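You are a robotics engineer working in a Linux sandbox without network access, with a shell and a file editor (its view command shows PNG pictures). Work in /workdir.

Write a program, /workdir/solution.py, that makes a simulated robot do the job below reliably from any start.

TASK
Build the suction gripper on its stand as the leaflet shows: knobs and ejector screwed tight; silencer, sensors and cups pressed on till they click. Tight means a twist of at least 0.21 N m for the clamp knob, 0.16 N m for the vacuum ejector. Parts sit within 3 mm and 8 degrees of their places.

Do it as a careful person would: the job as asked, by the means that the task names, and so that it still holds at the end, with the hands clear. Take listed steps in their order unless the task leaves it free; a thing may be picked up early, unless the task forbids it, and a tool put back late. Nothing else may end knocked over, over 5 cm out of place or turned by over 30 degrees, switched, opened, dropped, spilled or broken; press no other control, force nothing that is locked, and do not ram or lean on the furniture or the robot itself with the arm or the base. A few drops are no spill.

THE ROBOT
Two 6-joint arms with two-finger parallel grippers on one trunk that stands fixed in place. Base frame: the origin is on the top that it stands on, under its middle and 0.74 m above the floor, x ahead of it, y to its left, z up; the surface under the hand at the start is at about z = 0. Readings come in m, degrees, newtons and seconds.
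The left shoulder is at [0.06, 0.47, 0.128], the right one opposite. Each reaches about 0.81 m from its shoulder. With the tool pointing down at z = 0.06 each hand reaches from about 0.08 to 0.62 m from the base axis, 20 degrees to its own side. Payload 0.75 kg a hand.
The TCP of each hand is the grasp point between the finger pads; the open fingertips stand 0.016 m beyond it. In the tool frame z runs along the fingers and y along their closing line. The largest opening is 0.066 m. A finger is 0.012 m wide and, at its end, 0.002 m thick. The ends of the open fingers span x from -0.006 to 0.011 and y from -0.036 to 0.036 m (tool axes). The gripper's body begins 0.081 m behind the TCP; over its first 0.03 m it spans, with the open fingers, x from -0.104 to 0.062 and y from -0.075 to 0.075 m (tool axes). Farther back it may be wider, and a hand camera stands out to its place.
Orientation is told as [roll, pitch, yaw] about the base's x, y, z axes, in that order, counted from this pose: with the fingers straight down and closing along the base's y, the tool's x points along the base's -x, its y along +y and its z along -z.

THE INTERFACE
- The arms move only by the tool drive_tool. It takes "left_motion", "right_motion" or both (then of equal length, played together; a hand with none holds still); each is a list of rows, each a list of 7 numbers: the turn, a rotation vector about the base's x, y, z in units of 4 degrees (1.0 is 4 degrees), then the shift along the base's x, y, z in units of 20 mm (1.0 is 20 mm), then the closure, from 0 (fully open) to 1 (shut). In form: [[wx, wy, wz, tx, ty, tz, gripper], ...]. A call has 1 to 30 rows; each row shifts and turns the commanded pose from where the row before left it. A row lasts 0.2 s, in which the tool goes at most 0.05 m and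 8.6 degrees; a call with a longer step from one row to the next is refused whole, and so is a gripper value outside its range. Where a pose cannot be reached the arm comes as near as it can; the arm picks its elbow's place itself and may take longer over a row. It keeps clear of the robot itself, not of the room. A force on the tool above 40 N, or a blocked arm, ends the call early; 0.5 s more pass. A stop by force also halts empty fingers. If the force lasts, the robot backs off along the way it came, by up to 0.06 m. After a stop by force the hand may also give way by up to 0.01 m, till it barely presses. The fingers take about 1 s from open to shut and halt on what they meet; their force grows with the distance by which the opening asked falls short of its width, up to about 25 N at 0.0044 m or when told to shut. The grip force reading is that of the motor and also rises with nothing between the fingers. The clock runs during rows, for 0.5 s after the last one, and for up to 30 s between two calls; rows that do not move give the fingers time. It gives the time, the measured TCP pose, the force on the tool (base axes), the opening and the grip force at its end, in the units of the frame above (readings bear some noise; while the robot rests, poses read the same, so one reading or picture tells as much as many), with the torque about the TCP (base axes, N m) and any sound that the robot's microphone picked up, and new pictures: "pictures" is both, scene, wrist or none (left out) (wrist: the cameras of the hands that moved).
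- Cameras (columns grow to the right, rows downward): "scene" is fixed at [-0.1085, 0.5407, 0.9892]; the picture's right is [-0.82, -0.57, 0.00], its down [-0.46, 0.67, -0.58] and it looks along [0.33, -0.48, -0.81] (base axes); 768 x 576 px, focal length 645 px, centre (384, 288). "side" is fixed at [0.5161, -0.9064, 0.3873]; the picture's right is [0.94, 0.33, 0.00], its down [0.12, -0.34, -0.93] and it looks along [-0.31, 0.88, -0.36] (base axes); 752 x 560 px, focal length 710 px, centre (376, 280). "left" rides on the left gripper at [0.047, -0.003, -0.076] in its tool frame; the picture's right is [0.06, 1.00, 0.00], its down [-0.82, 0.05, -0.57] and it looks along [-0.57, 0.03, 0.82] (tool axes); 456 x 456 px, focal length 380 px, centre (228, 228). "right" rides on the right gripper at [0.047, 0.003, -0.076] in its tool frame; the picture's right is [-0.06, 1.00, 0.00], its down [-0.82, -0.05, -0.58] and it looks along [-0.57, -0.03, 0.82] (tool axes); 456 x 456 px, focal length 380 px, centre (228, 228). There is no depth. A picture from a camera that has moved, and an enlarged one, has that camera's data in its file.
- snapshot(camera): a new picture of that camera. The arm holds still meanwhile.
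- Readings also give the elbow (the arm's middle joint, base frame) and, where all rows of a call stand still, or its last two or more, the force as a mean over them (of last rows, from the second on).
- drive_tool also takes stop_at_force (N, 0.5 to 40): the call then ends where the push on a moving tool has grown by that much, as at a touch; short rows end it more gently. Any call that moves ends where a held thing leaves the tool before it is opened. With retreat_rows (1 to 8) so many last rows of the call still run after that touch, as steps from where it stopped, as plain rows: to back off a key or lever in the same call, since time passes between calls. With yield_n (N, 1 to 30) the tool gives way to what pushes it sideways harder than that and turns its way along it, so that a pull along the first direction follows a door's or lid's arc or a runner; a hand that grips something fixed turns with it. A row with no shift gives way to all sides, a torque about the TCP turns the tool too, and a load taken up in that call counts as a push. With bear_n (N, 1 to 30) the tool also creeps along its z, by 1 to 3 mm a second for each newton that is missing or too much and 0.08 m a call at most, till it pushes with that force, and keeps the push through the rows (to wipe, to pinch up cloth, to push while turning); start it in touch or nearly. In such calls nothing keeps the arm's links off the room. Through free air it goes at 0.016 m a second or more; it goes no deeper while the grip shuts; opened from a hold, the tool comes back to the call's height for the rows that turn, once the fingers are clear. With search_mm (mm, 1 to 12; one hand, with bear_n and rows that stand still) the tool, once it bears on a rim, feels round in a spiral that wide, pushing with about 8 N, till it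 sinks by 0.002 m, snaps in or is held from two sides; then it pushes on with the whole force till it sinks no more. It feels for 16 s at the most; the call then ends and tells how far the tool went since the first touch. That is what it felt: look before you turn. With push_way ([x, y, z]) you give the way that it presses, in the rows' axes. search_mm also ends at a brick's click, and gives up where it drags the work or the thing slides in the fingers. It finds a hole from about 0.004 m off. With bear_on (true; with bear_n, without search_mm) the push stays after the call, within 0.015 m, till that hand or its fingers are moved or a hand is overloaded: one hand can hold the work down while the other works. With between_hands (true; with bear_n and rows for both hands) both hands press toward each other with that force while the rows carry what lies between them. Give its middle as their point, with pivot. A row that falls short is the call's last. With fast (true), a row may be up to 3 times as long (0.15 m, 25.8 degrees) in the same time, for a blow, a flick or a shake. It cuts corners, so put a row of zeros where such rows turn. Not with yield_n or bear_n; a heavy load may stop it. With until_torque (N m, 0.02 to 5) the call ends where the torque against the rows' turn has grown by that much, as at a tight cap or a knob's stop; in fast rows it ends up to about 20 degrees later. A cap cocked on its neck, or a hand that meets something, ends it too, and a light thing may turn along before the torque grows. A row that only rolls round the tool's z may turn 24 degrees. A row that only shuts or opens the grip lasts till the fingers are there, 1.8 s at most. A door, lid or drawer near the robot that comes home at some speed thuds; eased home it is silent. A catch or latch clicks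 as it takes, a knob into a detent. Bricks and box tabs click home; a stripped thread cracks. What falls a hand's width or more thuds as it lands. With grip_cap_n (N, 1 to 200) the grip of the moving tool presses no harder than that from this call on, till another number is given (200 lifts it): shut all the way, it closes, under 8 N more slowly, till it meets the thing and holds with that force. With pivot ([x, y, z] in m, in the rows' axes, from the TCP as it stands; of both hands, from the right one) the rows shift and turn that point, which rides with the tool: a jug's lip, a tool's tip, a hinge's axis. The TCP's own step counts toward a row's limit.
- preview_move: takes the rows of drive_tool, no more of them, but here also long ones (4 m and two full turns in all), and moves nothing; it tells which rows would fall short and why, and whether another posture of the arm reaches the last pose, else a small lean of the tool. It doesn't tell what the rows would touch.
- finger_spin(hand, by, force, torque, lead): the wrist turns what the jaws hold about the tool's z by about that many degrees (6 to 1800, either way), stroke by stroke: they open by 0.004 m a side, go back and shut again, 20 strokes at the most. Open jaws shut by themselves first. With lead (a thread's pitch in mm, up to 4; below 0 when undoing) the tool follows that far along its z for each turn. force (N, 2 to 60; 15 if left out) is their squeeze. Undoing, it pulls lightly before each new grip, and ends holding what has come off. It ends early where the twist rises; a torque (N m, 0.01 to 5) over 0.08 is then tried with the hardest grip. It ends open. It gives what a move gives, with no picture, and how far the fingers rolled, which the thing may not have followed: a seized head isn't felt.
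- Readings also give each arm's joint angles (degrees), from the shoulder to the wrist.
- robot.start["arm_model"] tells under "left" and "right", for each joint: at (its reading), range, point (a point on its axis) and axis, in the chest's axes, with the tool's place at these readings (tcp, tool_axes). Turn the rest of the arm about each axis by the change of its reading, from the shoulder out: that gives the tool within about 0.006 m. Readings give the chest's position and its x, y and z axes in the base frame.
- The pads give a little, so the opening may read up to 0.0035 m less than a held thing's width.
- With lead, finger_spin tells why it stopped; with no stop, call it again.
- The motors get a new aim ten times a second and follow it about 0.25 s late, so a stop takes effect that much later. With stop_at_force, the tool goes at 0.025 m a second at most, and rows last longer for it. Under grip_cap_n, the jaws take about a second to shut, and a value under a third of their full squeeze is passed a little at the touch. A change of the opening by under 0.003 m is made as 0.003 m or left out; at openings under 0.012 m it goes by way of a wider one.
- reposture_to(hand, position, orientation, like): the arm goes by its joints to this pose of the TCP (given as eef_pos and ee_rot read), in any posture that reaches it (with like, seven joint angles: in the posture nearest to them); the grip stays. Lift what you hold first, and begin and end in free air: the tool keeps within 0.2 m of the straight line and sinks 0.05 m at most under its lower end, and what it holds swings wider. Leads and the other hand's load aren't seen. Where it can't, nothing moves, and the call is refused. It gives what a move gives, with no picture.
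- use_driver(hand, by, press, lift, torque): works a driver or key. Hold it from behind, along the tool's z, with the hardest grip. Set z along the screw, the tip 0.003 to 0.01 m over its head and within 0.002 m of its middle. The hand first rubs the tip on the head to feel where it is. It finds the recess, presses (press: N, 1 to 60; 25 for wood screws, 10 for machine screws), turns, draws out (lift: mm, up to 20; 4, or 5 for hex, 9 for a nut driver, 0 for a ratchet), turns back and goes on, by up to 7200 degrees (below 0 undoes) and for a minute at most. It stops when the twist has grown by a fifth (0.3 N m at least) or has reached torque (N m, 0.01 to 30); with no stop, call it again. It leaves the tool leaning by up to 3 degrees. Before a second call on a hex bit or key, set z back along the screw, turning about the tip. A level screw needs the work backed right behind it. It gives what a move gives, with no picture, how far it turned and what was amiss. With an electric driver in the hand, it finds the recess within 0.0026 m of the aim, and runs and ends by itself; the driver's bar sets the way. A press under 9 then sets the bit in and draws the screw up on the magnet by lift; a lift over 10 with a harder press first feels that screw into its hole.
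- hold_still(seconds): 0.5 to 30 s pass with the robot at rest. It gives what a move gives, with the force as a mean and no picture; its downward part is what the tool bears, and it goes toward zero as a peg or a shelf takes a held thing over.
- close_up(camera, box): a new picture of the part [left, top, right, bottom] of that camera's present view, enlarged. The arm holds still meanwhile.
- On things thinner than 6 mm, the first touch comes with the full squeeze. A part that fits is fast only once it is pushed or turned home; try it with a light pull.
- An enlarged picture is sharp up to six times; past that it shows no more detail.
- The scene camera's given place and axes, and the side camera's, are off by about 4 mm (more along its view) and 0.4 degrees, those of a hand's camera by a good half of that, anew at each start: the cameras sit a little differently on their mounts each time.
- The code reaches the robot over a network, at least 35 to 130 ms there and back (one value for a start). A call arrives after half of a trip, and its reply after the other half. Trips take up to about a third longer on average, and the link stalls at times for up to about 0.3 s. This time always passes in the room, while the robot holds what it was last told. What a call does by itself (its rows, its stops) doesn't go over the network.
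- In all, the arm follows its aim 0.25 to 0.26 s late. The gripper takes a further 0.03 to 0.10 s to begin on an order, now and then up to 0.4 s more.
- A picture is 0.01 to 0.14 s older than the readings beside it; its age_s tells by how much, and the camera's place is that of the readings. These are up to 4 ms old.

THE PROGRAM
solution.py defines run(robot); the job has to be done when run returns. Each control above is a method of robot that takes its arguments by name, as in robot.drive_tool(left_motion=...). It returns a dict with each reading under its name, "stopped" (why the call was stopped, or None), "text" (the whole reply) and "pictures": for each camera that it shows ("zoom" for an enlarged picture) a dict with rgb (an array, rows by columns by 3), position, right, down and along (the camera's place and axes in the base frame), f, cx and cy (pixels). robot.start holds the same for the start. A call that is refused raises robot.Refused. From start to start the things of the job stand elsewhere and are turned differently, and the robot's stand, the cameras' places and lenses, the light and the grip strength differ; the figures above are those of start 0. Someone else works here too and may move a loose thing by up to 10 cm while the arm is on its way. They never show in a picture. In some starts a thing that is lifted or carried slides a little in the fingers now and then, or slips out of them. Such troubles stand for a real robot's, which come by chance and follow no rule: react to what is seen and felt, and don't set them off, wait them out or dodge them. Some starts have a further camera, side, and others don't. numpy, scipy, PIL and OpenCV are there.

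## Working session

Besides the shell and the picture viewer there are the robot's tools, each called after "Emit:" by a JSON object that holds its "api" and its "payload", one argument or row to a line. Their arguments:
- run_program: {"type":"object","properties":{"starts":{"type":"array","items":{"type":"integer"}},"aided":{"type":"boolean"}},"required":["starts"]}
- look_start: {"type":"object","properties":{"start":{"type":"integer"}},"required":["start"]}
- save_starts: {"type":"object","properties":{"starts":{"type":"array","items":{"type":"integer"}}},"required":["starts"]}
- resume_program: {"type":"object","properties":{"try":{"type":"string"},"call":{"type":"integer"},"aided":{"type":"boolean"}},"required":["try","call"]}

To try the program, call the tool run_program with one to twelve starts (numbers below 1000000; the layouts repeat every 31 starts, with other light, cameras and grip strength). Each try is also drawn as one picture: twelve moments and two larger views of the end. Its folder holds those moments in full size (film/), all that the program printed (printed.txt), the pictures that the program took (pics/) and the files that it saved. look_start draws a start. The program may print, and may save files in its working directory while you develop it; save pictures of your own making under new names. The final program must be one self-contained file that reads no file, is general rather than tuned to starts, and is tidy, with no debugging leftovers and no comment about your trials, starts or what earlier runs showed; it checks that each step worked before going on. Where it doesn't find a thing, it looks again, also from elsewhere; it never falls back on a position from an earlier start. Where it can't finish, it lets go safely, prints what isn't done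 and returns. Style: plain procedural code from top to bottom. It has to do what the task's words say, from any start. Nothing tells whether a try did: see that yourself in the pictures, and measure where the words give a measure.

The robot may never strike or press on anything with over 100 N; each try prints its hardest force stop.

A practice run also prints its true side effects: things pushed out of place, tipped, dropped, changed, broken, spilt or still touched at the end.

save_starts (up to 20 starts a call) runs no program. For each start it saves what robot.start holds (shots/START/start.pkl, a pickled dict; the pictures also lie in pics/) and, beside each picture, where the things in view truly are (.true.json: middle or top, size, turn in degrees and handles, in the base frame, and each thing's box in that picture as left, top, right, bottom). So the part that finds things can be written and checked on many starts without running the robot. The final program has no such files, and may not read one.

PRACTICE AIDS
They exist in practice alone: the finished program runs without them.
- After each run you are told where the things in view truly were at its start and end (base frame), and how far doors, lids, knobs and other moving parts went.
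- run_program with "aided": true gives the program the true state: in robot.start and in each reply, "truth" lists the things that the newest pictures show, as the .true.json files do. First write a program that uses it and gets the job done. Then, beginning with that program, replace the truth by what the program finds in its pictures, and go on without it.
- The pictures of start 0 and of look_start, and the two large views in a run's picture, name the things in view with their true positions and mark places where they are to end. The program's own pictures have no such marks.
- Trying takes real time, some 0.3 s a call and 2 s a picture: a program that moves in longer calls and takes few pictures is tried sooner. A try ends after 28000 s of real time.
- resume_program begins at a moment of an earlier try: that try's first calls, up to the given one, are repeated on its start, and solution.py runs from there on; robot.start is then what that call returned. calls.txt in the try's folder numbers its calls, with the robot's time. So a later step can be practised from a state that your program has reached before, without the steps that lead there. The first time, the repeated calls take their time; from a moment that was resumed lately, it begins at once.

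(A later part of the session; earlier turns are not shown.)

View /workdir/tmp/b.png

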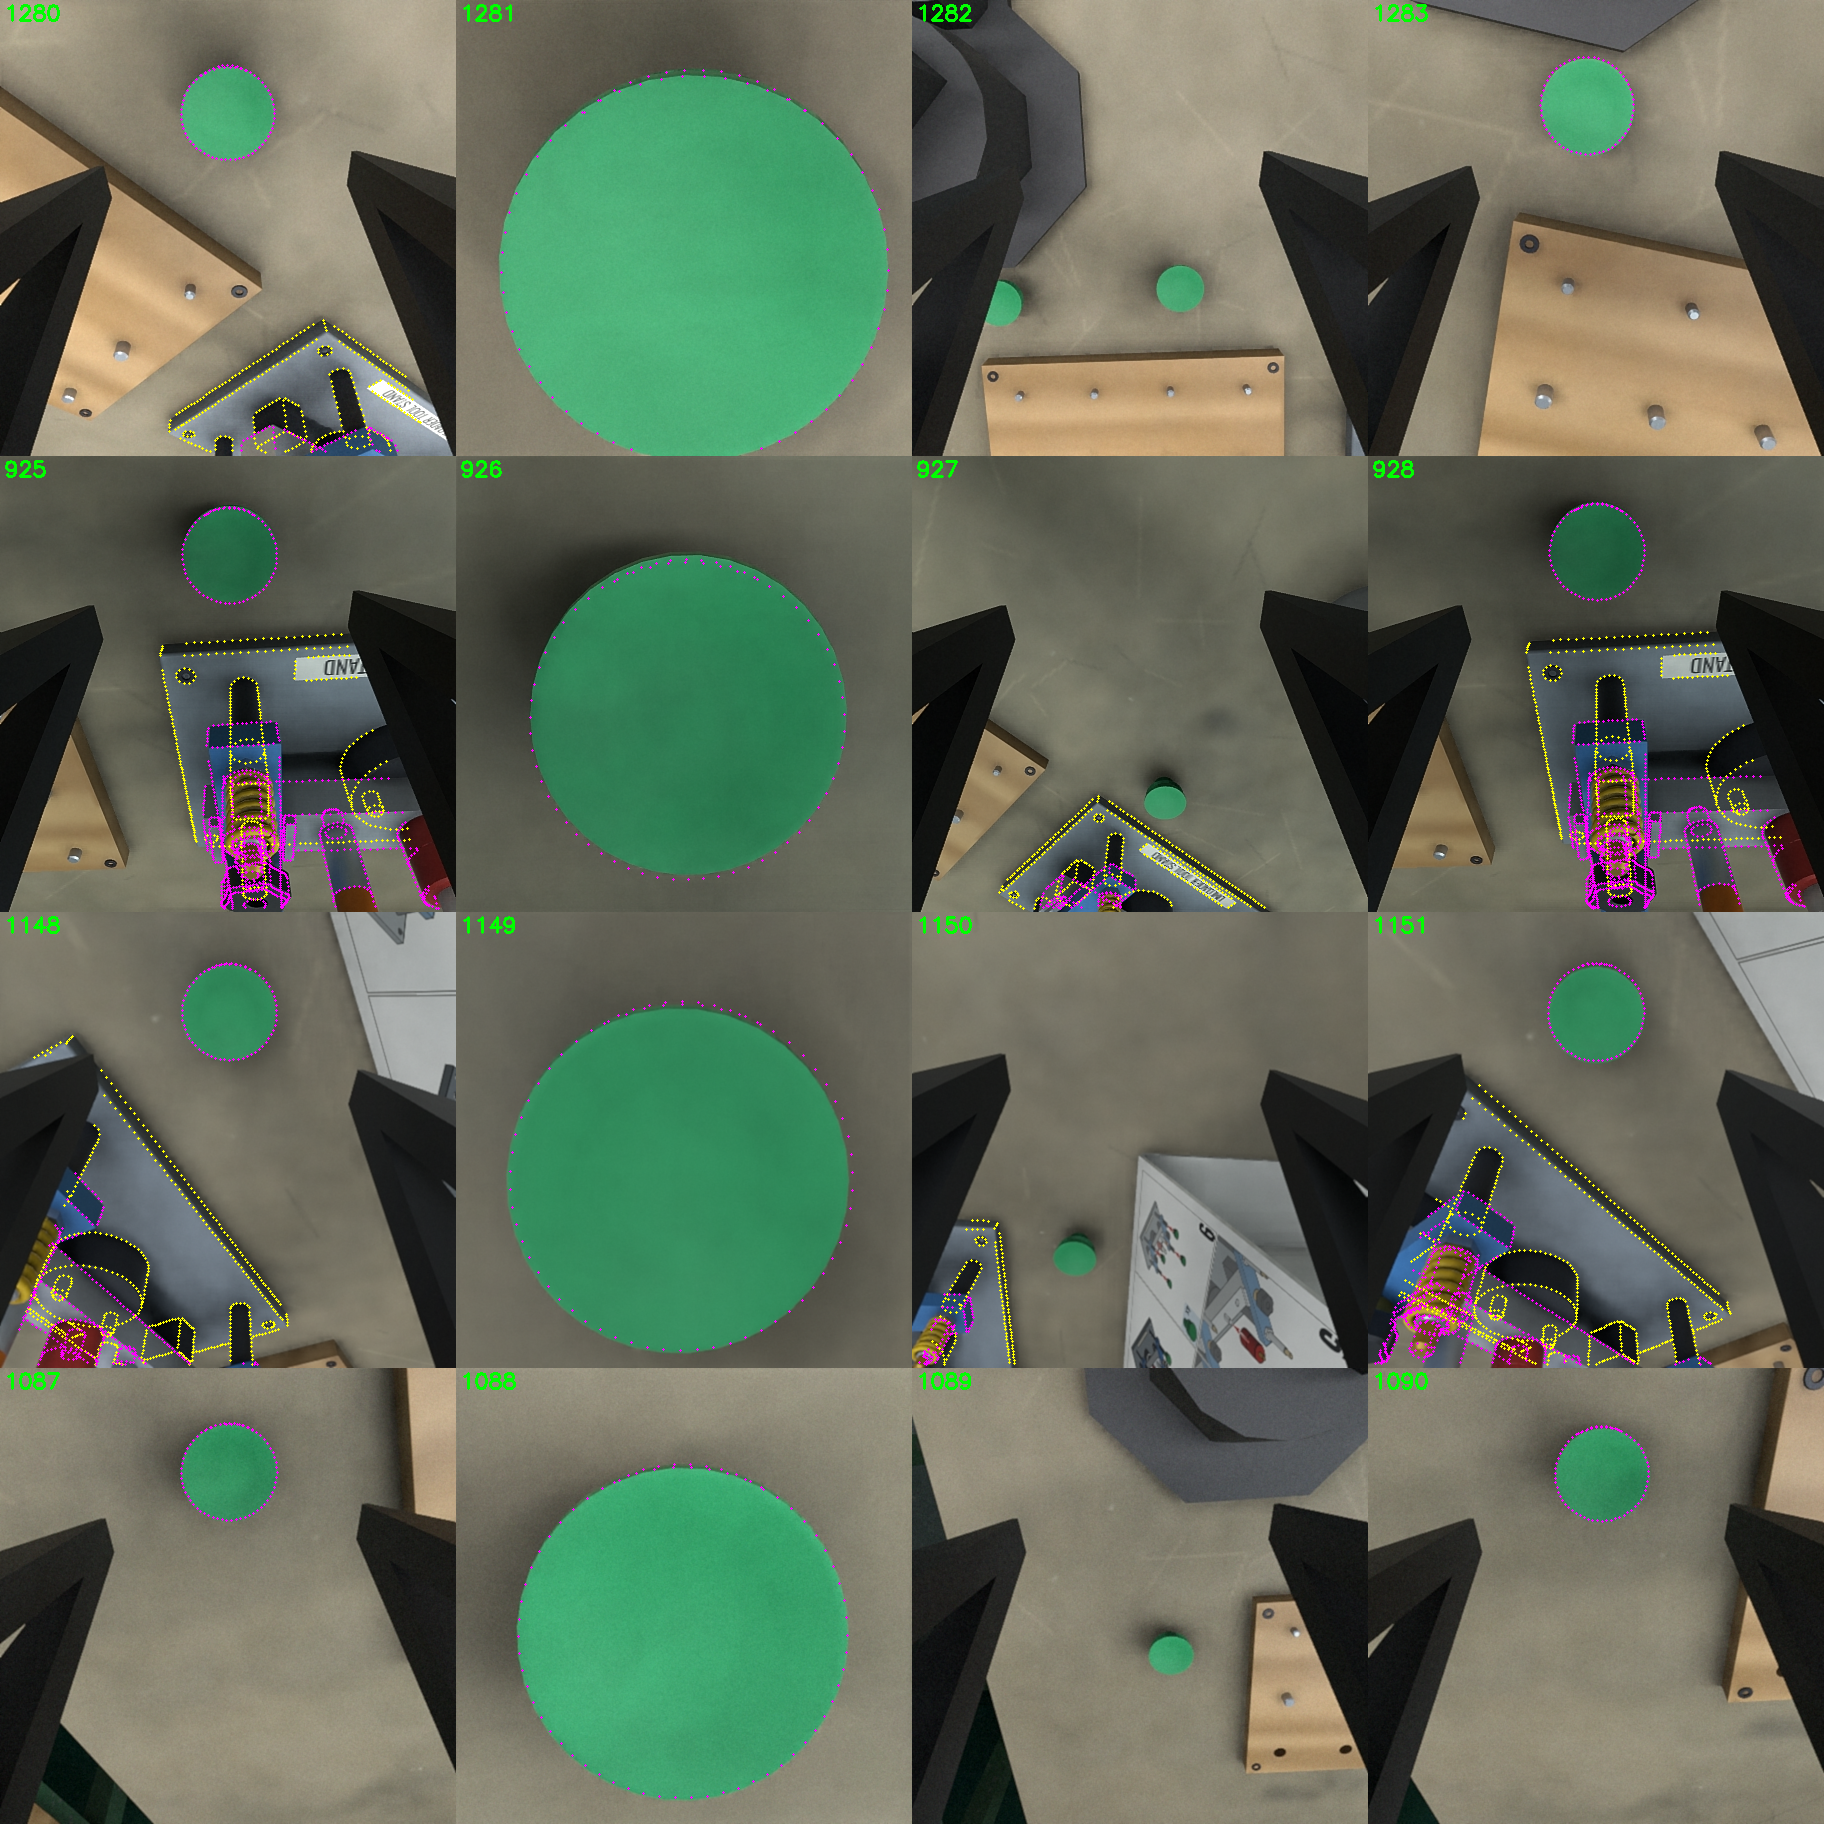

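```bash
cd /workdir && cat dev/ex1.py dev/runlog.py dev/cp.py; cat src/b_shape.py src/c_fit.py
```

```text
from seat1 import *
def note(*a): print(*a)
run='../runs/'+sys.argv[1]; V=run_views(run)
for n in map(int,sys.argv[2:]):
    v0,v1=[[v for v in V if v['n']==k][0] for k in (n-1,n)]
    setup(run,v0); a,b=full(v0),full(v1); h=halved(b); survey_maps(a); survey_maps(h)
    for name,w,vv in (('plain',a,v0),('half',h,v1)):
        S['parts']=vv['parts']
        part=min([p for p in S['parts'] if not p['seated']],key=lambda p:np.linalg.norm(project(b,middle(p))[0]-228))
        kind=part['kind']; others=in_the_way([w],KINDS[kind]['model'],part['T'],[part])
        for p in (judge(w,kind,part['T'],others),identify_anew(w,part,6)):
            print(n,name,kind,(middle(p)*1000).round(),'merit %.2f evid %.1f'%(p['merit'],p['evidence']),np.round(showing(w,kind,p['T'],others),2),'brass',np.round(showing(w,kind,p['T'],others,'brass'),2),'out %.2f'%standing_out(w,kind,p['T']),np.round(fit([w],KINDS[kind]['model'],p['T'],lying_belief(kind,p['T']),others)[1:3],2))
from util import *
for _f in sorted(glob.glob('/workdir/src/[a-y]_*.py')): exec(open(_f).read())
def entries(run):
    out=[]
    with open(run+'/log.pkl','rb') as f:
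        while True:
            try: out.append(pickle.load(f))
            except Exception: break
    return out
def pic_index(run):
    out=[]
    for j in sorted(glob.glob(run+'/pics/*.json')):
        if j.endswith('.true.json'): continue
        p=json.load(open(j)); out.append((j[:-5]+'.png',np.array(p['position']),p['f'],p['cx'],p['cy']))
    return out
def run_views(run,cp=None):
    """views of a run, lazily loaded; with cp: camera poses from that checkpoint's calibration"""
    idx=pic_index(run); out=[]; used=set()
    st=pickle.load(open(cp,'rb'))[0] if cp else None
    for e in entries(run):
        if e[0]!='view': continue
        _,n,v,op,pos,parts,fx=e
        c=[i for i in idx if abs(i[2]-v['f'])<.01 and abs(i[3]-.5-v['c'][0])<.01 and abs(i[4]-.5-v['c'][1])<.01 and np.linalg.norm(i[1]-pos)<2e-4 and i[0] not in used]
        if not c: continue
        used.add(c[0][0]); v=dict(v,n=n,file=c[0][0],opening=op,parts=parts,fx=fx)
        if st: v['tool']=forward(v['side'],v['q']+st['offsets'][v['side']]); v['T']=v['tool']@st['mount'][v['side']]
        out.append(v)
    return out
def full(v):
    rgb=cv2.imread(v['file'])[:,:,::-1].copy(); tone,grain=tone_of(rgb)
    w=dict(v,rgb=rgb,tone=tone,grain=grain,free=np.ones(tone.shape[:2],np.uint8))
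    for s in PAIR:
        corners=project(w,apply(v['tool'],finger_corners(v['opening'],s)))[0]
        hull=cv2.convexHull(np.clip(corners,-20000,20000).round().astype(np.int32))
        cv2.fillConvexPoly(w['free'],hull,0); cv2.polylines(w['free'],[hull],True,0,3+int(v['f']/130))
    return w
def draw(view,items,scale=2,others=()):
    im=cv2.resize(view['rgb'][:,:,::-1],None,fx=scale,fy=scale,interpolation=cv2.INTER_CUBIC)
    for m,T,col in items:
        P,_=seen_edges(view,m,T,others,gap=4)
        if len(P):
            for u in (project(view,apply(T,P))[0]+.5)*scale-.5: cv2.circle(im,(int(round(u[0])),int(round(u[1]))),1 if scale>.9 else 0,col,-1)
    return im
from runlog import *
import sys
def note(*a): pass
def load(path):
    st,n=pickle.load(open(path,'rb')); S.clear(); S.update(st); S['reply']=st['last']; return n
def show(p): return p and '%s%+d/%d%s(%.1f)'%(p['side'][0],round(p['hold'][0]/DEG),p['hold'][2]*1000,'>%d,%d,t%d'%(*(p['spot'][:2,3]*100),tilt_of(p['spot'])/DEG) if 'spot' in p else '',p['cost'])
def parts():
    for p in S['parts']: print(p['kind'],(middle(p)*1000).round(),round(tilt_of(p['T'])/DEG),round(p['merit'],2),p['seated'])

# ---------------------------------------------------------------- shapes (given in mm)

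CIRCLE = np.c_[np.cos(np.arange(16) * np.pi / 8), np.sin(np.arange(16) * np.pi / 8), np.zeros(16)]


def lathe(colour, profile, x=0, y=0):
    """A turned body: (z, radius) corners from the bottom up."""
    out = [("ring", x, y, z, r) for z, r in profile if r > 0]
    return out + [("cone", x, y, a[0], b[0], a[1], b[1], colour)
                  for a, b in zip(profile, profile[1:]) if b[0] > a[0]]


def rod(colour, z0, z1, r, x=0, y=0):
    return lathe(colour, [(z0, r), (z1, r)], x, y)


def loop(corners):
    return [("line", *a, *b) for a, b in zip(corners, corners[1:] + corners[:1])]


def star(z, r, swell=1.04):
    """A closed line with six lobes round the axis."""
    return loop([((r + swell * np.cos(6 * a)) * np.cos(a), (r + swell * np.cos(6 * a)) * np.sin(a), z)
                 for a in np.arange(0, 360, 10) * DEG])


def oblong(z, hx, hy, x=0, y=0):
    return loop([(x - hx, y - hy, z), (x + hx, y - hy, z), (x + hx, y + hy, z), (x - hx, y + hy, z)])


def block(colour, z0, z1, hx, hy, x=0, y=0):
    posts = [("line", x + a, y + b, z0, x + a, y + b, z1) for a in (-hx, hx) for b in (-hy, hy)]
    return [("box", x, y, z0, z1, hx, hy, colour)] + oblong(z0, hx, hy, x, y) + oblong(z1, hx, hy, x, y) + posts


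def shape(items):
    model = {}
    for kind, n in (("cone", 6), ("box", 6), ("ring", 4), ("line", 6)):
        model[kind] = np.array([i[1:n + 1] for i in items if i[0] == kind], float).reshape(-1, n) * MM
    model["colour"] = [i[7] for kind in ("cone", "box") for i in items if i[0] == kind]
    circle, square = CIRCLE[:, :2], np.sign(CIRCLE[:, :2] + 1e-3)
    model["hulls"] = np.array([np.vstack([np.c_[(x, y) + circle * r, np.full(16, z)] for z, r in ((z0, r0), (z1, r1))])
                               for x, y, z0, z1, r0, r1 in model["cone"]]
                              + [np.vstack([np.c_[(x, y) + square * (hx, hy), np.full(16, z)] for z in (z0, z1)])
                                 for x, y, z0, z1, hx, hy in model["box"]]).reshape(-1, 32, 3)
    corners = np.vstack([model["hulls"].reshape(-1, 3), model["line"].reshape(-1, 3)])
    model["middle"] = (corners.min(0) + corners.max(0)) / 2
    model["radius"] = np.linalg.norm(corners - model["middle"], axis=1).max()
    return model


def spread(lengths, step, least):
    """Sample evenly along several edges: each sample's edge and its fraction along it."""
    n = np.clip(np.ceil(lengths / step - 0.013), least, 60).astype(int)
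    edge = np.repeat(np.arange(len(n)), n)
    return edge, (np.arange(n.sum()) - np.repeat(np.cumsum(n) - n, n) + 0.5) / n[edge]


def outline(model, eye, step):
    """Points and tangents on all edges and contours of a shape, as seen from the eye."""
    x, y, z0, z1, r0, r1 = model["cone"].T
    dx, dy = eye[0] - x, eye[1] - y
    graze = (r0 + (r1 - r0) * (eye[2] - z0) / (z1 - z0)) / np.maximum(np.hypot(dx, dy), 1e-9)
    lines = [model["line"]]
    for sign in (1, -1):
        a = np.arctan2(dy, dx) + sign * np.arccos(np.clip(graze, -1, 1))
        c, s = np.cos(a), np.sin(a)
        lines.append(np.c_[x + r0 * c, y + r0 * s, z0, x + r1 * c, y + r1 * s, z1][abs(graze) < 0.98])
    lines = np.vstack(lines)
    span = lines[:, 3:] - lines[:, :3]
    e, s = spread(np.linalg.norm(span, axis=1), step, 1)
    ring, a = spread(2 * np.pi * model["ring"][:, 3], step, 8)
    ring, a = model["ring"][ring], 2 * np.pi * a
    P = np.vstack([lines[e, :3] + (0.04 + 0.92 * s)[:, None] * span[e],
                   ring[:, :3] + ring[:, 3:] * np.c_[np.cos(a), np.sin(a), 0 * a]])
    T = np.vstack([span[e], np.c_[-np.sin(a), np.cos(a), 0 * a]])
    return P, T / np.linalg.norm(T, axis=1, keepdims=True)


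def slab(origin, way, low, high):
    with np.errstate(divide="ignore", invalid="ignore"):
        a, b = (low - origin) / way, (high - origin) / way
    return np.minimum(a, b), np.maximum(a, b)


def hidden(model, eye, P, grow=-0.1 * MM):
    """Which points the shape hides from the eye."""
    D = (P - eye).astype(np.float32)
    dx, dy, dz = D[:, :1], D[:, 1:2], D[:, 2:] + np.float32(1e-9)
    out = np.zeros(len(P), bool)
    if len(model["cone"]):
        x, y, z0, z1, r0, r1 = (model["cone"] - [eye[0], eye[1], eye[2], eye[2], -grow, -grow]).T.astype(np.float32)
        t0, t1 = slab(0, dz, z0 - grow / 2, z1 + grow / 2)
        t0, t1 = np.maximum(t0, 0), np.minimum(t1, 1)
        k = (r1 - r0) / (z1 - z0)
        r, dr = r0 - k * z0, k * dz
        a = dx * dx + dy * dy - dr * dr
        nearest = np.clip((dx * x + dy * y + r * dr) / np.where(abs(a) < 1e-12, 1e-12, a), t0, t1)
        inside = [(t * dx - x) ** 2 + (t * dy - y) ** 2 < (r + t * dr) ** 2 for t in (t0, t1, nearest)]
        out |= ((t0 < t1) & (inside[0] | inside[1] | inside[2])).any(1)
    if len(model["box"]):
        x, y, z0, z1, hx, hy = (model["box"] + [0, 0, -grow, grow, grow, grow]).T
        spans = slab(eye[0], dx, x - hx, x + hx), slab(eye[1], dy, y - hy, y + hy), slab(eye[2], dz, z0, z1)
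        t0 = np.maximum(np.maximum(spans[0][0], spans[1][0]), np.maximum(spans[2][0], 0))
        out |= (t0 < np.minimum(np.minimum(spans[0][1], spans[1][1]), np.minimum(spans[2][1], 1))).any(1)
    return out


# ---------------------------------------------------------------- fitting shapes to pictures

def project(view, P):
    """Pixels (as array indices) and depths of points."""
    Q = (np.atleast_2d(P) - view["T"][:3, 3]) @ view["T"][:3, :3]
    depth = np.maximum(Q[:, 2], 1e-3)
    return Q[:, :2] / depth[:, None] * view["f"] + view["c"], depth


def sight(view, px):
    """The line of sight through pixels, scaled to unit depth."""
    px = (np.atleast_2d(px) - view["c"]) / view["f"]
    return np.c_[px, np.ones(len(px))] @ view["T"][:3, :3].T


def on_level(view, px, z):
    way = sight(view, px)
    return view["T"][:3, 3] + way * ((z - view["T"][2, 3]) / np.minimum(way[:, 2], -1e-3))[:, None]


def in_sight(view, px, margin=3):
    h, w = view["free"].shape
    ok = (px[:, 0] > margin) & (px[:, 0] < w - 1 - margin) & (px[:, 1] > margin) & (px[:, 1] < h - 1 - margin)
    ok[ok] = view["free"][px[ok, 1].round().astype(int), px[ok, 0].round().astype(int)] > 0
    return ok


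def seen_edges(view, model, T, others=(), gap=5):
    """Visible edge samples of a shape at pose T, about gap pixels apart, in the shape's frame."""
    eye = apply(inv(T), view["T"][:3, 3])
    P, along = outline(model, eye, gap * np.linalg.norm(eye) / view["f"])
    keep = in_sight(view, project(view, apply(T, P))[0])
    P, along = P[keep], along[keep]
    keep = ~hidden(model, eye, P)
    for other, place in others:
        back = inv(place)
        keep[keep] = ~hidden(other, apply(back, view["T"][:3, 3]), apply(back @ T, P[keep]), 0.7 * MM)
    return P[keep], along[keep]


def edge_normals(view, T, P, along):
    px = project(view, apply(T, P))[0]
    way = project(view, apply(T, P + 1e-4 * along))[0] - px
    way /= np.maximum(np.linalg.norm(way, axis=1, keepdims=True), 1e-9)
    return px, np.c_[-way[:, 1], way[:, 0]]


def find_edges(view, px, normal, reach):
    """For each sample the likeliest picture edge along its normal: offset and strength (0 to 1)."""
    half = int(np.ceil(2.2 * reach)) + 2
    s = np.arange(-half, half + 1, dtype=np.float32)
    profile = 0
    for aside in (-1.3, 0, 1.3):
        x = px[:, :1] + aside * normal[:, 1:] + s * normal[:, :1]
        y = px[:, 1:] - aside * normal[:, :1] + s * normal[:, 1:]
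        profile = profile + cv2.remap(view["tone"], x.astype(np.float32), y.astype(np.float32), cv2.INTER_LINEAR,
                                      borderMode=cv2.BORDER_REPLICATE)
    slope = np.sqrt((((profile[:, 2:] - profile[:, :-2]) / 6) ** 2).sum(2))
    mid = slope[:, 1:-1]
    strength = np.clip((mid - view["grain"]) / (mid + 6), 0, 1) * ((mid >= slope[:, :-2]) & (mid > slope[:, 2:]))
    best = np.argmax(strength ** 2 * np.exp(-0.5 * (s[2:-2] / reach) ** 2), axis=1)
    row = np.arange(len(px))
    a, b, c = slope[row, best], slope[row, best + 1], slope[row, best + 2]
    return s[2:-2][best] + np.clip(0.5 * (a - c) / np.minimum(a - 2 * b + c, -1e-6), -0.5, 0.5), strength[row, best]


def belief(centre, shift, spin, axes=np.eye(3)):
    """How far a pose may be off: mm along and degrees about the given axes, turning about centre."""
    rows = np.zeros((6, 6))
    rows[:3, :3] = axes.T / (np.ones(3) * shift * MM)[:, None]
    rows[3:, 3:] = axes.T / (np.ones(3) * spin * DEG)[:, None]
    return np.asarray(centre, float), rows.T @ rows


def nudged(T, centre, x):
    R = turn(x[3:])
    return pose(centre + x[:3] + R @ (T[:3, 3] - centre), R @ T[:3, :3])


def fit(views, model, start, prior, others=(), reaches=(5, 3, 2, 1.2, 1.2), mean=None):
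    """Pull a shape's edges onto the pictures' edges. Gives the pose, how well it agrees (0 to 1),
    the number of samples and the information matrix."""
    centre, info = prior
    mean = start if mean is None else mean
    R = start[:3, :3] @ mean[:3, :3].T
    x = np.r_[start[:3, 3] - centre - R @ (mean[:3, 3] - centre), rotvec(R)]
    T, agree, count, H = start, 0, 0, info
    for reach in reaches:
        found = []
        for view in views:
            P, along = seen_edges(view, model, T, others)
            if len(P) > 3:
                px, normal = edge_normals(view, T, P, along)
                offset, strength = find_edges(view, px, normal, reach)
                found.append((view, P, px + offset[:, None] * normal, normal, strength))
        if not found:
            return T, 0, 0, info
        for _ in range(3):
            H, g, good = info.copy(), -info @ x, []
            for view, P, target, normal, strength in found:
                W = apply(T, P)
                px, depth = project(view, W)
                miss = ((target - px) * normal).sum(1)
                slope = np.c_[normal * view["f"], -((px - view["c"]) * normal).sum(1)] / depth[:, None]
                slope = slope @ view["T"][:3, :3].T
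                J = np.c_[slope, np.cross(W - centre - x[:3], slope)]
                weight = strength / (1 + (miss / (0.6 * reach)) ** 2) ** 2 / (0.5 + 0.5 * reach) ** 2
                H += J.T @ (J * weight[:, None])
                g += J.T @ (weight * miss)
                good.append(np.minimum(2 * strength, 1) * np.exp(-0.5 * (miss / 1.0) ** 2))
            x = x + np.linalg.solve(H, g)
            T = nudged(mean, centre, x)
        good = np.concatenate(good)
        agree, count = good.mean(), len(good)
    return T, agree, count, H


def edge_maps(view):
    """Blurred edge strength in eight directions, at half size."""
    if "maps" not in view:
        small = cv2.pyrDown(view["tone"])
        gx, gy = cv2.Sobel(small, -1, 1, 0, scale=0.125), cv2.Sobel(small, -1, 0, 1, scale=0.125)
        xx, xy, yy = (gx * gx).sum(2), (gx * gy).sum(2), (gy * gy).sum(2)
        size, angle = np.sqrt(xx + yy), 0.5 * np.arctan2(2 * xy, xx - yy)
        size = np.clip((size - view["grain"]) / (size + 8), 0, 1) * (view["free"][::2, ::2] > 0)
        view["maps"] = np.array([cv2.GaussianBlur(size * (np.cos(angle - k * np.pi / 8) ** 8 - 0.2), (0, 0), 0.8)
                                 for k in range(8)], np.float32)
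    return view["maps"]


def slide(view, model, T, radius, others=(), keep=1):
    """Shift a shape across the picture to where its edges match best: a list of (score, pose)."""
    P, along = seen_edges(view, model, T, others, gap=8)
    if len(P) < 8:
        return []
    pick = np.linspace(0, len(P) - 1, min(len(P), 260)).astype(int)
    px, normal = edge_normals(view, T, P[pick], along[pick])
    r = int(radius / 2) + 1
    maps = np.pad(edge_maps(view), ((0, 0), (r, r), (r, r)))
    score = np.zeros((2 * r + 1, 2 * r + 1), np.float32)
    way = np.round(np.arctan2(normal[:, 1], normal[:, 0]) * 8 / np.pi).astype(int) % 8
    for (u, v), k in zip(np.round(px / 2).astype(int), way):
        score += maps[k, v:v + 2 * r + 1, u:u + 2 * r + 1]
    middle = apply(T, P.mean(0))
    at, depth = project(view, middle)
    out = []
    for _ in range(keep):
        v, u = np.unravel_index(score.argmax(), score.shape)
        step = (sight(view, at + [2 * (u - r), 2 * (v - r)]) - sight(view, at))[0] * depth[0]
        out.append((score[v, u] / len(px), shifted(T, step)))
        cv2.circle(score, (int(u), int(v)), 4, -1e3, -1)
    return out


def tone_of(rgb):
    """Brightness and two colour differences, and the grain of their gradients."""
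    tone = cv2.transform(rgb.astype(np.float32), np.array([[0.3, 0.5, 0.2], [0.8, -0.8, 0], [0.4, 0.4, -0.8]]))
    tone = cv2.GaussianBlur(tone, (0, 0), 0.6)
    return tone, 0.6 * float(np.median(np.linalg.norm(tone[::3, 2::3] - tone[::3, :-2:3], axis=2))) + 0.3
```

```bash
cd /workdir && cat src/a_kin.py src/h_look.py src/j_survey.py
```

```text
import time
import numpy as np
import cv2
from scipy.spatial.transform import Rotation

DEG = np.pi / 180
MM = 0.001
EX, EY, EZ = np.eye(3)
SIDES = ("left", "right")
PAIR = (1, -1)

S = {}    # all that the program knows about the robot and the room


# ---------------------------------------------------------------- poses (4 x 4 matrices, metres)

def unit(v):
    return v / max(np.linalg.norm(v), 1e-12)


def turn(rotvec):
    return cv2.Rodrigues(np.asarray(rotvec, float))[0]


def rotvec(R):
    return Rotation.from_matrix(R[:3, :3]).as_rotvec()


def rot_y(a):
    c, s = np.cos(a), np.sin(a)
    return np.array([[c, 0, s], [0, 1, 0], [-s, 0, c]])


def rot_z(a):
    c, s = np.cos(a), np.sin(a)
    return np.array([[c, -s, 0], [s, c, 0], [0, 0, 1]])


def pose(p=(0, 0, 0), R=None):
    T = np.eye(4)
    T[:3, 3] = p
    if R is not None:
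        T[:3, :3] = R
    return T


def inv(T):
    return pose(-T[:3, :3].T @ T[:3, 3], T[:3, :3].T)


def apply(T, P):
    return np.asarray(P, float) @ T[:3, :3].T + T[:3, 3]


def shifted(T, d):
    return pose(T[:3, 3] + d, T[:3, :3])


def wrap(a):
    return (a + np.pi) % (2 * np.pi) - np.pi


def angle(a, b):
    return float(np.arccos(np.clip(unit(a) @ unit(b), -1, 1)))


def alike_poses(A, B, shift, swing):
    return np.linalg.norm(A[:3, 3] - B[:3, 3]) < shift and np.trace(A[:3, :3].T @ B[:3, :3]) > 1 + 2 * np.cos(swing)


def between(A, B, s):
    return pose(A[:3, 3] + s * (B[:3, 3] - A[:3, 3]), turn(s * rotvec(B[:3, :3] @ A[:3, :3].T)) @ A[:3, :3])


DOWN = np.diag([-1.0, 1.0, -1.0])

# ---------------------------------------------------------------- arm kinematics

SHOULDER = {"left": np.array([0.06, 0.47, 0.128]), "right": np.array([0.06, -0.47, 0.128])}
UPPER, FORE, HAND, CRANK = 0.30594, 0.3, 0.1998, np.arctan(0.2)
Q_LOW = np.array([-175, -104, 2, -175, -105, -175]) * DEG
Q_HIGH = np.array([175, 70, 167, 175, 126, 175]) * DEG


def arm_points(q):
    """Elbow and wrist centre, from the shoulder."""
    out = np.array([np.cos(q[0]), np.sin(q[0]), 0])
    elbow = UPPER * (np.sin(q[1] + CRANK) * out + np.cos(q[1] + CRANK) * EZ)
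    return elbow, elbow + FORE * (np.sin(q[1] + q[2]) * out + np.cos(q[1] + q[2]) * EZ)


def arm_pose(q):
    R = rot_z(q[0]) @ rot_y(q[1] + q[2]) @ rot_z(q[3]) @ rot_y(q[4]) @ rot_z(q[5])
    return pose(arm_points(q)[1] + HAND * R[:, 2], R)


def arm_angles(T):
    """Joint angles for a tool pose given from the shoulder (elbow up, wrist bent down), or None beyond reach."""
    w = T[:3, 3] - HAND * T[:3, 2]
    r, d = np.hypot(w[0], w[1]), np.linalg.norm(w)
    if not 0.05 < d < UPPER + FORE + 0.002:
        return None
    upper = np.arctan2(r, w[2]) - np.arccos(min(1.0, (UPPER ** 2 + d * d - FORE ** 2) / (2 * UPPER * d)))
    fore = np.arctan2(r - UPPER * np.sin(upper), w[2] - UPPER * np.cos(upper))
    waist = np.arctan2(w[1], w[0])
    W = (rot_z(waist) @ rot_y(fore)).T @ T[:3, :3]
    return np.array([waist, upper - CRANK, fore - upper + CRANK, np.arctan2(W[1, 2], W[0, 2]),
                     np.arccos(np.clip(W[2, 2], -1, 1)), np.arctan2(W[2, 1], -W[2, 0])])


def forward(side, q):
    """The true tool pose at true joint angles."""
    return S["base"][side] @ arm_pose(q)


def inverse(side, T):
    return arm_angles(inv(S["base"][side]) @ T)


def read_pose(reply, side):
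    R = Rotation.from_euler("xyz", reply[side + "_ee_rot"], degrees=True).as_matrix()
    return pose(reply[side + "_eef_pos"], R @ DOWN)


def read_angles(side, T):
    """The motors' angles behind a tool pose as the robot tells it."""
    return arm_angles(shifted(T, -SHOULDER[side]))

# ---------------------------------------------------------------- hand cameras and calibration

def camera_pose(picture):
    u, _, v = np.linalg.svd(np.c_[picture["right"], picture["down"], picture["along"]])
    return pose(picture["position"], u @ v)


def view_of(picture, T):
    tone, grain = tone_of(picture["rgb"])
    return {"T": T, "f": picture["f"], "c": np.array([picture["cx"], picture["cy"]]) - 0.5, "rgb": picture["rgb"],
            "tone": tone, "grain": grain, "free": np.ones(tone.shape[:2], np.uint8), "arms": dict(S["q"])}


def hand_view(side, picture, masked=True):
    """A hand camera's picture with the camera's true pose; the fingers are blanked out."""
    q = read_angles(side, camera_pose(picture) @ inv(S["told_mount"][side]))
    tool = forward(side, q + S["offsets"][side])
    view = view_of(picture, tool @ S["mount"][side])
    view.update(side=side, q=q, tool=tool)
    for s in PAIR if masked else ():
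        corners = project(view, apply(tool, finger_corners(opening(side), s)))[0]
        hull = cv2.convexHull(np.clip(corners, -20000, 20000).round().astype(np.int32))
        cv2.fillConvexPoly(view["free"], hull, 0)
        cv2.polylines(view["free"], [hull], True, 0, 3 + int(picture["f"] / 130))
    return view


def snap(side):
    return hand_view(side, call("snapshot", camera=side)["pictures"][side])


def zoom(view, points, margin=14):
    """An enlarged picture of some points, from where the hand stands."""
    px = project(view, points)[0]
    size = view["free"].shape[0]
    half = np.clip((px.max(0) - px.min(0)).max() / 2 + margin, 55, size / 2)
    u, v = np.clip((px.max(0) + px.min(0)) / 2, half, size - half)
    box = [int(u - half), int(v - half), int(u - half) + int(2 * half), int(v - half) + int(2 * half)]
    return hand_view(view["side"], call("close_up", camera=view["side"], box=box)["pictures"]["zoom"])


def halved(view):
    """The same view at half size."""
    rgb = cv2.resize(view["rgb"], None, fx=0.5, fy=0.5, interpolation=cv2.INTER_AREA)
    tone, grain = tone_of(rgb)
    kept = {key: view[key] for key in ("T", "arms", "side", "q", "tool")}
    return dict(kept, f=view["f"] / 2, c=(view["c"] - 0.5) / 2, rgb=rgb, tone=tone, grain=grain,
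                free=view["free"][::2, ::2].copy())


def find_fingers(side, picture):
    """Where the camera sits, by the outline of the open fingers."""
    view = view_of(picture, S["mount"][side])
    model = finger_edges(opening(side))
    guess = slide(view, model, pose(), 36)[0][1]
    T, agree, _, _ = fit([view], model, guess, belief([0, 0, 0.016], 4, 0.05), reaches=(6, 5, 4, 3, 2, 1.2, 1.2))
    if agree > 0.75:
        S["finger_marks"].append((side, apply(inv(view["T"]) @ T, [0.004, 0, 0.016])))


def calibrated(x):
    """The stand, the tray, the joint offsets and the camera mounts that a parameter vector stands for."""
    stand = pose((x[0], x[1], 0), rot_z(x[2]))
    out = {"stand": stand, "tray": stand @ pose((x[3], x[4], 0), rot_z(x[5])), "offsets": {}, "mount": {},
           "base": {}}
    for side, p in zip(SIDES, (x[6:23], x[23:40])):
        told = S["told_mount"][side]
        out["offsets"][side] = p[:6]
        out["mount"][side] = pose(told[:3, 3] + p[6:9], turn(p[9:12]) @ told[:3, :3])
        out["base"][side] = pose(SHOULDER[side] + p[12:15], turn([p[15], p[16], 0]))
    return out


def sighting_misfit(state, sighting):
    side, q, name, seen, root = sighting
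    camera = state["base"][side] @ arm_pose(q + state["offsets"][side]) @ state["mount"][side]
    error = inv(seen) @ inv(camera) @ state[name]
    return root @ np.r_[error[:3, 3], cv2.Rodrigues(error[:3, :3])[0][:, 0]]


def calibrate():
    """Solve for the joint offsets, the camera mounts and the fixtures' places from all sightings so far."""
    arm = np.r_[np.array([1.2, 0.4, 0.4, 3, 3, 3]) * DEG, [3 * MM] * 3, [0.25 * DEG] * 3, 4 * MM, 4 * MM, MM,
                [0.3 * DEG] * 2]
    doubt = np.r_[0.2, 0.2, 3 * DEG, 0.01, 0.01, 2 * DEG, arm, arm]
    usual = np.r_[0.3, 0, 0, 0.01, -0.3, np.zeros(35)]
    x = S["x"]
    for _ in range(3):
        states = [calibrated(x + 1e-6 * e) for e in np.vstack([np.zeros(40), np.eye(40)])]
        H, g = np.diag(doubt ** -2), (usual - x) / doubt ** 2
        terms = [(s[0], lambda state, s=s: sighting_misfit(state, s)) for s in S["sightings"]]
        terms += [(side, lambda state, side=side, mark=mark:
                   (apply(state["mount"][side], mark) - [0.004, 0, 0.016]) / np.array([0.3, 0.3, 0.8]) / MM)
                  for side, mark in S["finger_marks"]]
        for side, misfit in terms:
            r, J = misfit(states[0]), np.zeros((40, 6))
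            for k in [*range(6), *(range(6, 23) if side == "left" else range(23, 40))]:
                J[k, :len(r)] = (misfit(states[k + 1]) - r) / 1e-6
            weight = 1 / (1 + r @ r / 40) if len(S["sightings"]) > 4 else 1
            H += weight * J @ J.T
            g -= weight * J[:, :len(r)] @ r
        step = np.linalg.solve(H, g)
        x = x + step
        if abs(step).max() < 2e-4:
            break
    before = S["stand"]
    S.update(calibrated(x), x=x)
    for part in S["parts"]:
        part["T"] = S["stand"] @ inv(before) @ part["T"]
    update_hands()


def note_sighting(view, name, T, info):
    """Keep a fixture's pose as a camera saw it, with its weight in the fixture's own frame."""
    axes = np.kron(np.eye(2), T[:3, :3])
    arm = apply(inv(T), view["T"][:3, 3])
    lever = np.eye(6)
    lever[:3, 3:] = np.cross(np.eye(3), arm)
    noise = lever @ np.diag(np.r_[[0.25 * MM] * 3, [0.06 * DEG] * 3] ** 2) @ lever.T
    root = np.linalg.cholesky(np.linalg.inv(6 * axes.T @ np.linalg.inv(info) @ axes + noise)).T
    S["sightings"].append((view["side"], view["q"], name, inv(view["T"]) @ T, root))


def search_fixture(view, model, T, radius, yaws, scales=(0,)):
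    """A fixture's pose in a picture whose camera pose is only roughly known."""
    tries = []
    for yaw in yaws:
        for scale in scales:
            guess = shifted(T @ pose(R=rot_z(yaw * DEG)), scale * (T[:3, 3] - view["T"][:3, 3]))
            tries += slide(view, model, guess, radius, keep=2)
    tries.sort(key=lambda t: -t[0])
    fits = [fit([view], model, guess, belief(guess[:3, 3], 20, 6), reaches=(6, 5, 4, 3, 2, 1.2, 1.2))
            for _, guess in tries[:4]]
    return max(fits, key=lambda f: f[1]) if fits else (T, 0, 0, None)


def sight_fixtures(view):
    """Use a view for the calibration, if it shows the stand or the tray."""
    side = view["side"]
    known = sum(s[0] == side for s in S["sightings"])
    found = False
    for name, model in (("stand", STAND), ("tray", TRAY)):
        if len(seen_edges(view, model, S[name])[0]) < 130 or (name == "tray" and not known):
            continue
        if known >= 3:
            T, agree, count, info = search_fixture(view, model, S[name], 14, (0,))
        else:
            T, agree, count, info = search_fixture(view, model, S[name], 50 if known else 150, (-8, -4, 0, 4, 8),
                                                   (-0.06, 0, 0.06))
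        if agree > 0.58 and count > 110:
            note_sighting(view, name, T, info)
            found = True
    if found:
        calibrate()
        view["tool"] = forward(side, view["q"] + S["offsets"][side])
        view["T"] = view["tool"] @ S["mount"][side]
    return found


SWEET = unit(np.array([-0.33, 0, 1.0]))    # the line of sight just clear of the fingertips, in the tool's axes


def look_pose(side, point, distances, yaws, tilts, space):
    """The handiest tool pose that shows a point, or None."""
    here = S["q"][side] + S["offsets"][side]
    options = []
    for rank, far in enumerate(distances):
        for order, tilt in enumerate(tilts):
            for yaw in yaws:
                T = tool_pose((0, 0, 0), yaw, tilt)
                T[:3, 3] = point - T[:3, :3] @ (S["mount"][side][:3, 3] + far * SWEET)
                q = reach(side, T)
                if q is not None:
                    options.append((rank + 0.7 * order + abs(q - here).max() + 0.3 * abs(q[5]), T, q))
    for _, T, q in sorted(options, key=lambda o: o[0]):
        if arm_gap(space, side, q, OPEN) > 0.015:
            return T
    return None


ALL_ROUND = np.arange(-180, 180, 20) * DEG


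def view_after(side, path):
    return hand_view(side, follow(side, path, rest=1, pictures="wrist")["pictures"][side])


def view_from(side, T):
    if not S["held"][side]:
        set_opening(side, OPEN)
    return hand_view(side, travel(side, T, rest=1, pictures="wrist")["pictures"][side])


def look(side, point, distances=(0.17, 0.21, 0.26), yaws=ALL_ROUND, tilts=(0, 0.3, -0.3, 0.6)):
    """Go and take a picture of a point; None if the arm has no pose for that."""
    T = look_pose(side, np.asarray(point, float), distances, yaws, tilts, room())
    return None if T is None else view_from(side, T)


def begin(robot):
    start = robot.start
    S.update(robot=robot, reply=start, parts=[], built={}, sightings=[], finger_marks=[], balance={}, lens={},
             busy="right", failed=[], trying=(None, None), snaps=0,
             q={side: read_angles(side, read_pose(start, side)) for side in SIDES},
             told_mount={side: inv(read_pose(start, side)) @ camera_pose(start["pictures"][side]) for side in SIDES},
             lead={side: np.zeros(6) for side in SIDES}, closure=dict.fromkeys(SIDES, 0.0), held=dict.fromkeys(SIDES),
             x=np.r_[0.3, 0, 0, 0.01, -0.3, np.zeros(35)], leaflet=pose((0.6, 0, 0)))
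    S.update(calibrated(S["x"]), aim=dict(S["q"]))
    update_hands()
    for side in SIDES:
        find_fingers(side, start["pictures"][side])
    calibrate()


def level_search(view, model, centre, radius):
    """The pose of a fixture that stands on the table, from a fixed camera."""
    tries = []
    for yaw in range(-12, 13, 4):
        tries += slide(view, model, pose((*centre, 0), rot_z(yaw * DEG)), radius, keep=2)
    tries.sort(key=lambda t: -t[0])
    fits = []
    for _, T in tries[:5]:
        p = on_level(view, project(view, T[:3, 3])[0], 0)[0]
        fits.append(fit([view], model, pose(p, T[:3, :3]), belief(p, (20, 20, 2), (0.3, 0.3, 6)),
                        reaches=(6, 5, 4, 3, 2, 1.2, 1.2)))
    return max(fits, key=lambda f: f[1]) if fits else (None, 0)


def scene_view():
    picture = call("snapshot", camera="scene")["pictures"]["scene"]
    return view_of(picture, camera_pose(picture))


def find_fixtures():
    view = scene_view()
    T, agree = level_search(view, STAND, (0.29, 0.03), 0.16 * view["f"] / np.linalg.norm(view["T"][:3, 3] - [0.3, 0, 0]))[:2]
    if agree > 0.5:
        S["x"][:3] = T[0, 3], T[1, 3], rotvec(T)[2]
        S.update(calibrated(S["x"]))
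    T, agree = level_search(view, LEAFLET, S["stand"][:2, 3] + [0.2, 0], 80)[:2]
    S["leaflet"] = T if agree > 0.5 else shifted(S["stand"], [0.17, 0, 0])

# ---------------------------------------------------------------- looking round

CELLS = np.array([(x, y, 0.02) for x in np.arange(-0.07, 0.63, 0.025) for y in np.arange(-0.6, 0.63, 0.025)])


def cells_shown(view, usable):
    """Which cells of the bench a camera shows from near enough and steeply enough."""
    way = CELLS - view["T"][:3, 3]
    far = np.linalg.norm(way, axis=1)
    return in_sight(dict(free=usable), project(view, CELLS)[0], 24) & (far < 0.44) & (-way[:, 2] > 0.6 * far)


def take_in(view):
    """Use a hand camera's view for the calibration, the list of parts and the record of what has been seen."""
    sight_fixtures(view)
    if sum(s[0] == view["side"] for s in S["sightings"]) >= 3:
        detect(view)
        shown = cells_shown(view, cv2.erode(view["bench"].astype(np.uint8), np.ones((25, 25), np.uint8)))
        shown[shown] = ~hidden(STAND, apply(inv(S["stand"]), view["T"][:3, 3]), apply(inv(S["stand"]), CELLS[shown]))
        S["unseen"][shown] = 0


def calibrate_arm(side):
    """Look at the stand from several sides until the arm's true pose is known."""
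    toward = np.arctan2(*(S["stand"][:3, 3] - SHOULDER[side])[1::-1])
    out = 1 if side == "left" else -1
    for turned, tilt, far in ((0, 0, 0.28), (60, -0.3, 0.24), (120, 0.2, 0.22), (40, 0.5, 0.2), (-20, 0.5, 0.2),
                              (-70, 0.2, 0.22), (-110, -0.3, 0.24), (-40, -0.3, 0.2)):
        yaws = toward + (turned * out + np.array([0, 15, -15, 30, -30])) * DEG
        view = look(side, apply(S["stand"], [0, 0.03 * out, 0.02]), (far, far + 0.04, far - 0.03), yaws,
                    (tilt, tilt + 0.2, tilt - 0.2))
        if view:
            S["lens"][side] = {"f": view["f"], "c": view["c"], "free": cv2.erode(view["free"], np.ones((31, 31), np.uint8))}
            find_fingers(side, dict(view, cx=view["c"][0] + 0.5, cy=view["c"][1] + 0.5))
            take_in(view)
    if sum(s[0] == side for s in S["sightings"]) < 3:
        raise RuntimeError("the %s hand's camera does not find the stand" % side)


def vantage_points(side, far):
    """Tool poses that look down on the bench, each with its joint angles and the cells that it shows."""
    out = []
    for x in np.arange(0.02, 0.6, 0.11):
        for y in np.arange(-0.55, 0.6, 0.11):
            for yaw in np.arange(0, 360, 45) * DEG:
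                for tilt in (-0.5, -0.2):
                    T = tool_pose((0, 0, 0), yaw, tilt)
                    camera = T @ S["mount"][side]
                    T[:3, 3] = np.array([x, y, 0]) - far * camera[:3, 2] - camera[:3, 3]
                    q = reach(side, T, 8 * DEG)
                    if q is not None:
                        lens = dict(S["lens"][side], T=T @ S["mount"][side])
                        out.append((side, T, q, cells_shown(lens, lens["free"])))
    return out


def search(sides, done, far=0.34):
    """Look over the cells not yet seen, the most telling view first, until done() or nothing is left."""
    points = [point for side in sides for point in vantage_points(side, far)]
    while points and not done():
        gains = [S["unseen"] @ shown / (1 + abs(q - S["q"][side]).max() + 2 * (side != S["busy"]))
                 for side, _, q, shown in points]
        side, T, q, shown = points.pop(int(np.argmax(gains)))
        if max(gains) < 0.8:
            return
        if arm_gap(room(), side, q, OPEN) > 0.02:
            S["unseen"][shown] *= 0.25
            take_in(view_from(side, T))


def all_found():
    return all(sum(p["kind"] == kind and p["merit"] > SURE for p in S["parts"]) >= K["count"]
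               for kind, K in KINDS.items())


def first_look():
    """Find the fixtures, calibrate both arms on the stand and list the parts."""
    for side in SIDES:
        park(side)
    find_fixtures()
    space = solids(furniture())
    S["open_cells"] = np.array([distance(space, cell[None]) > 0.008 for cell in CELLS], float)
    for side, half in (("right", CELLS[:, 1] < 0), ("left", CELLS[:, 1] >= 0)):
        S["unseen"] = S["open_cells"] * half
        calibrate_arm(side)
        search([side], all_found)
    S["unseen"] = S["open_cells"].copy()
    search(SIDES, all_found, 0.28)
```

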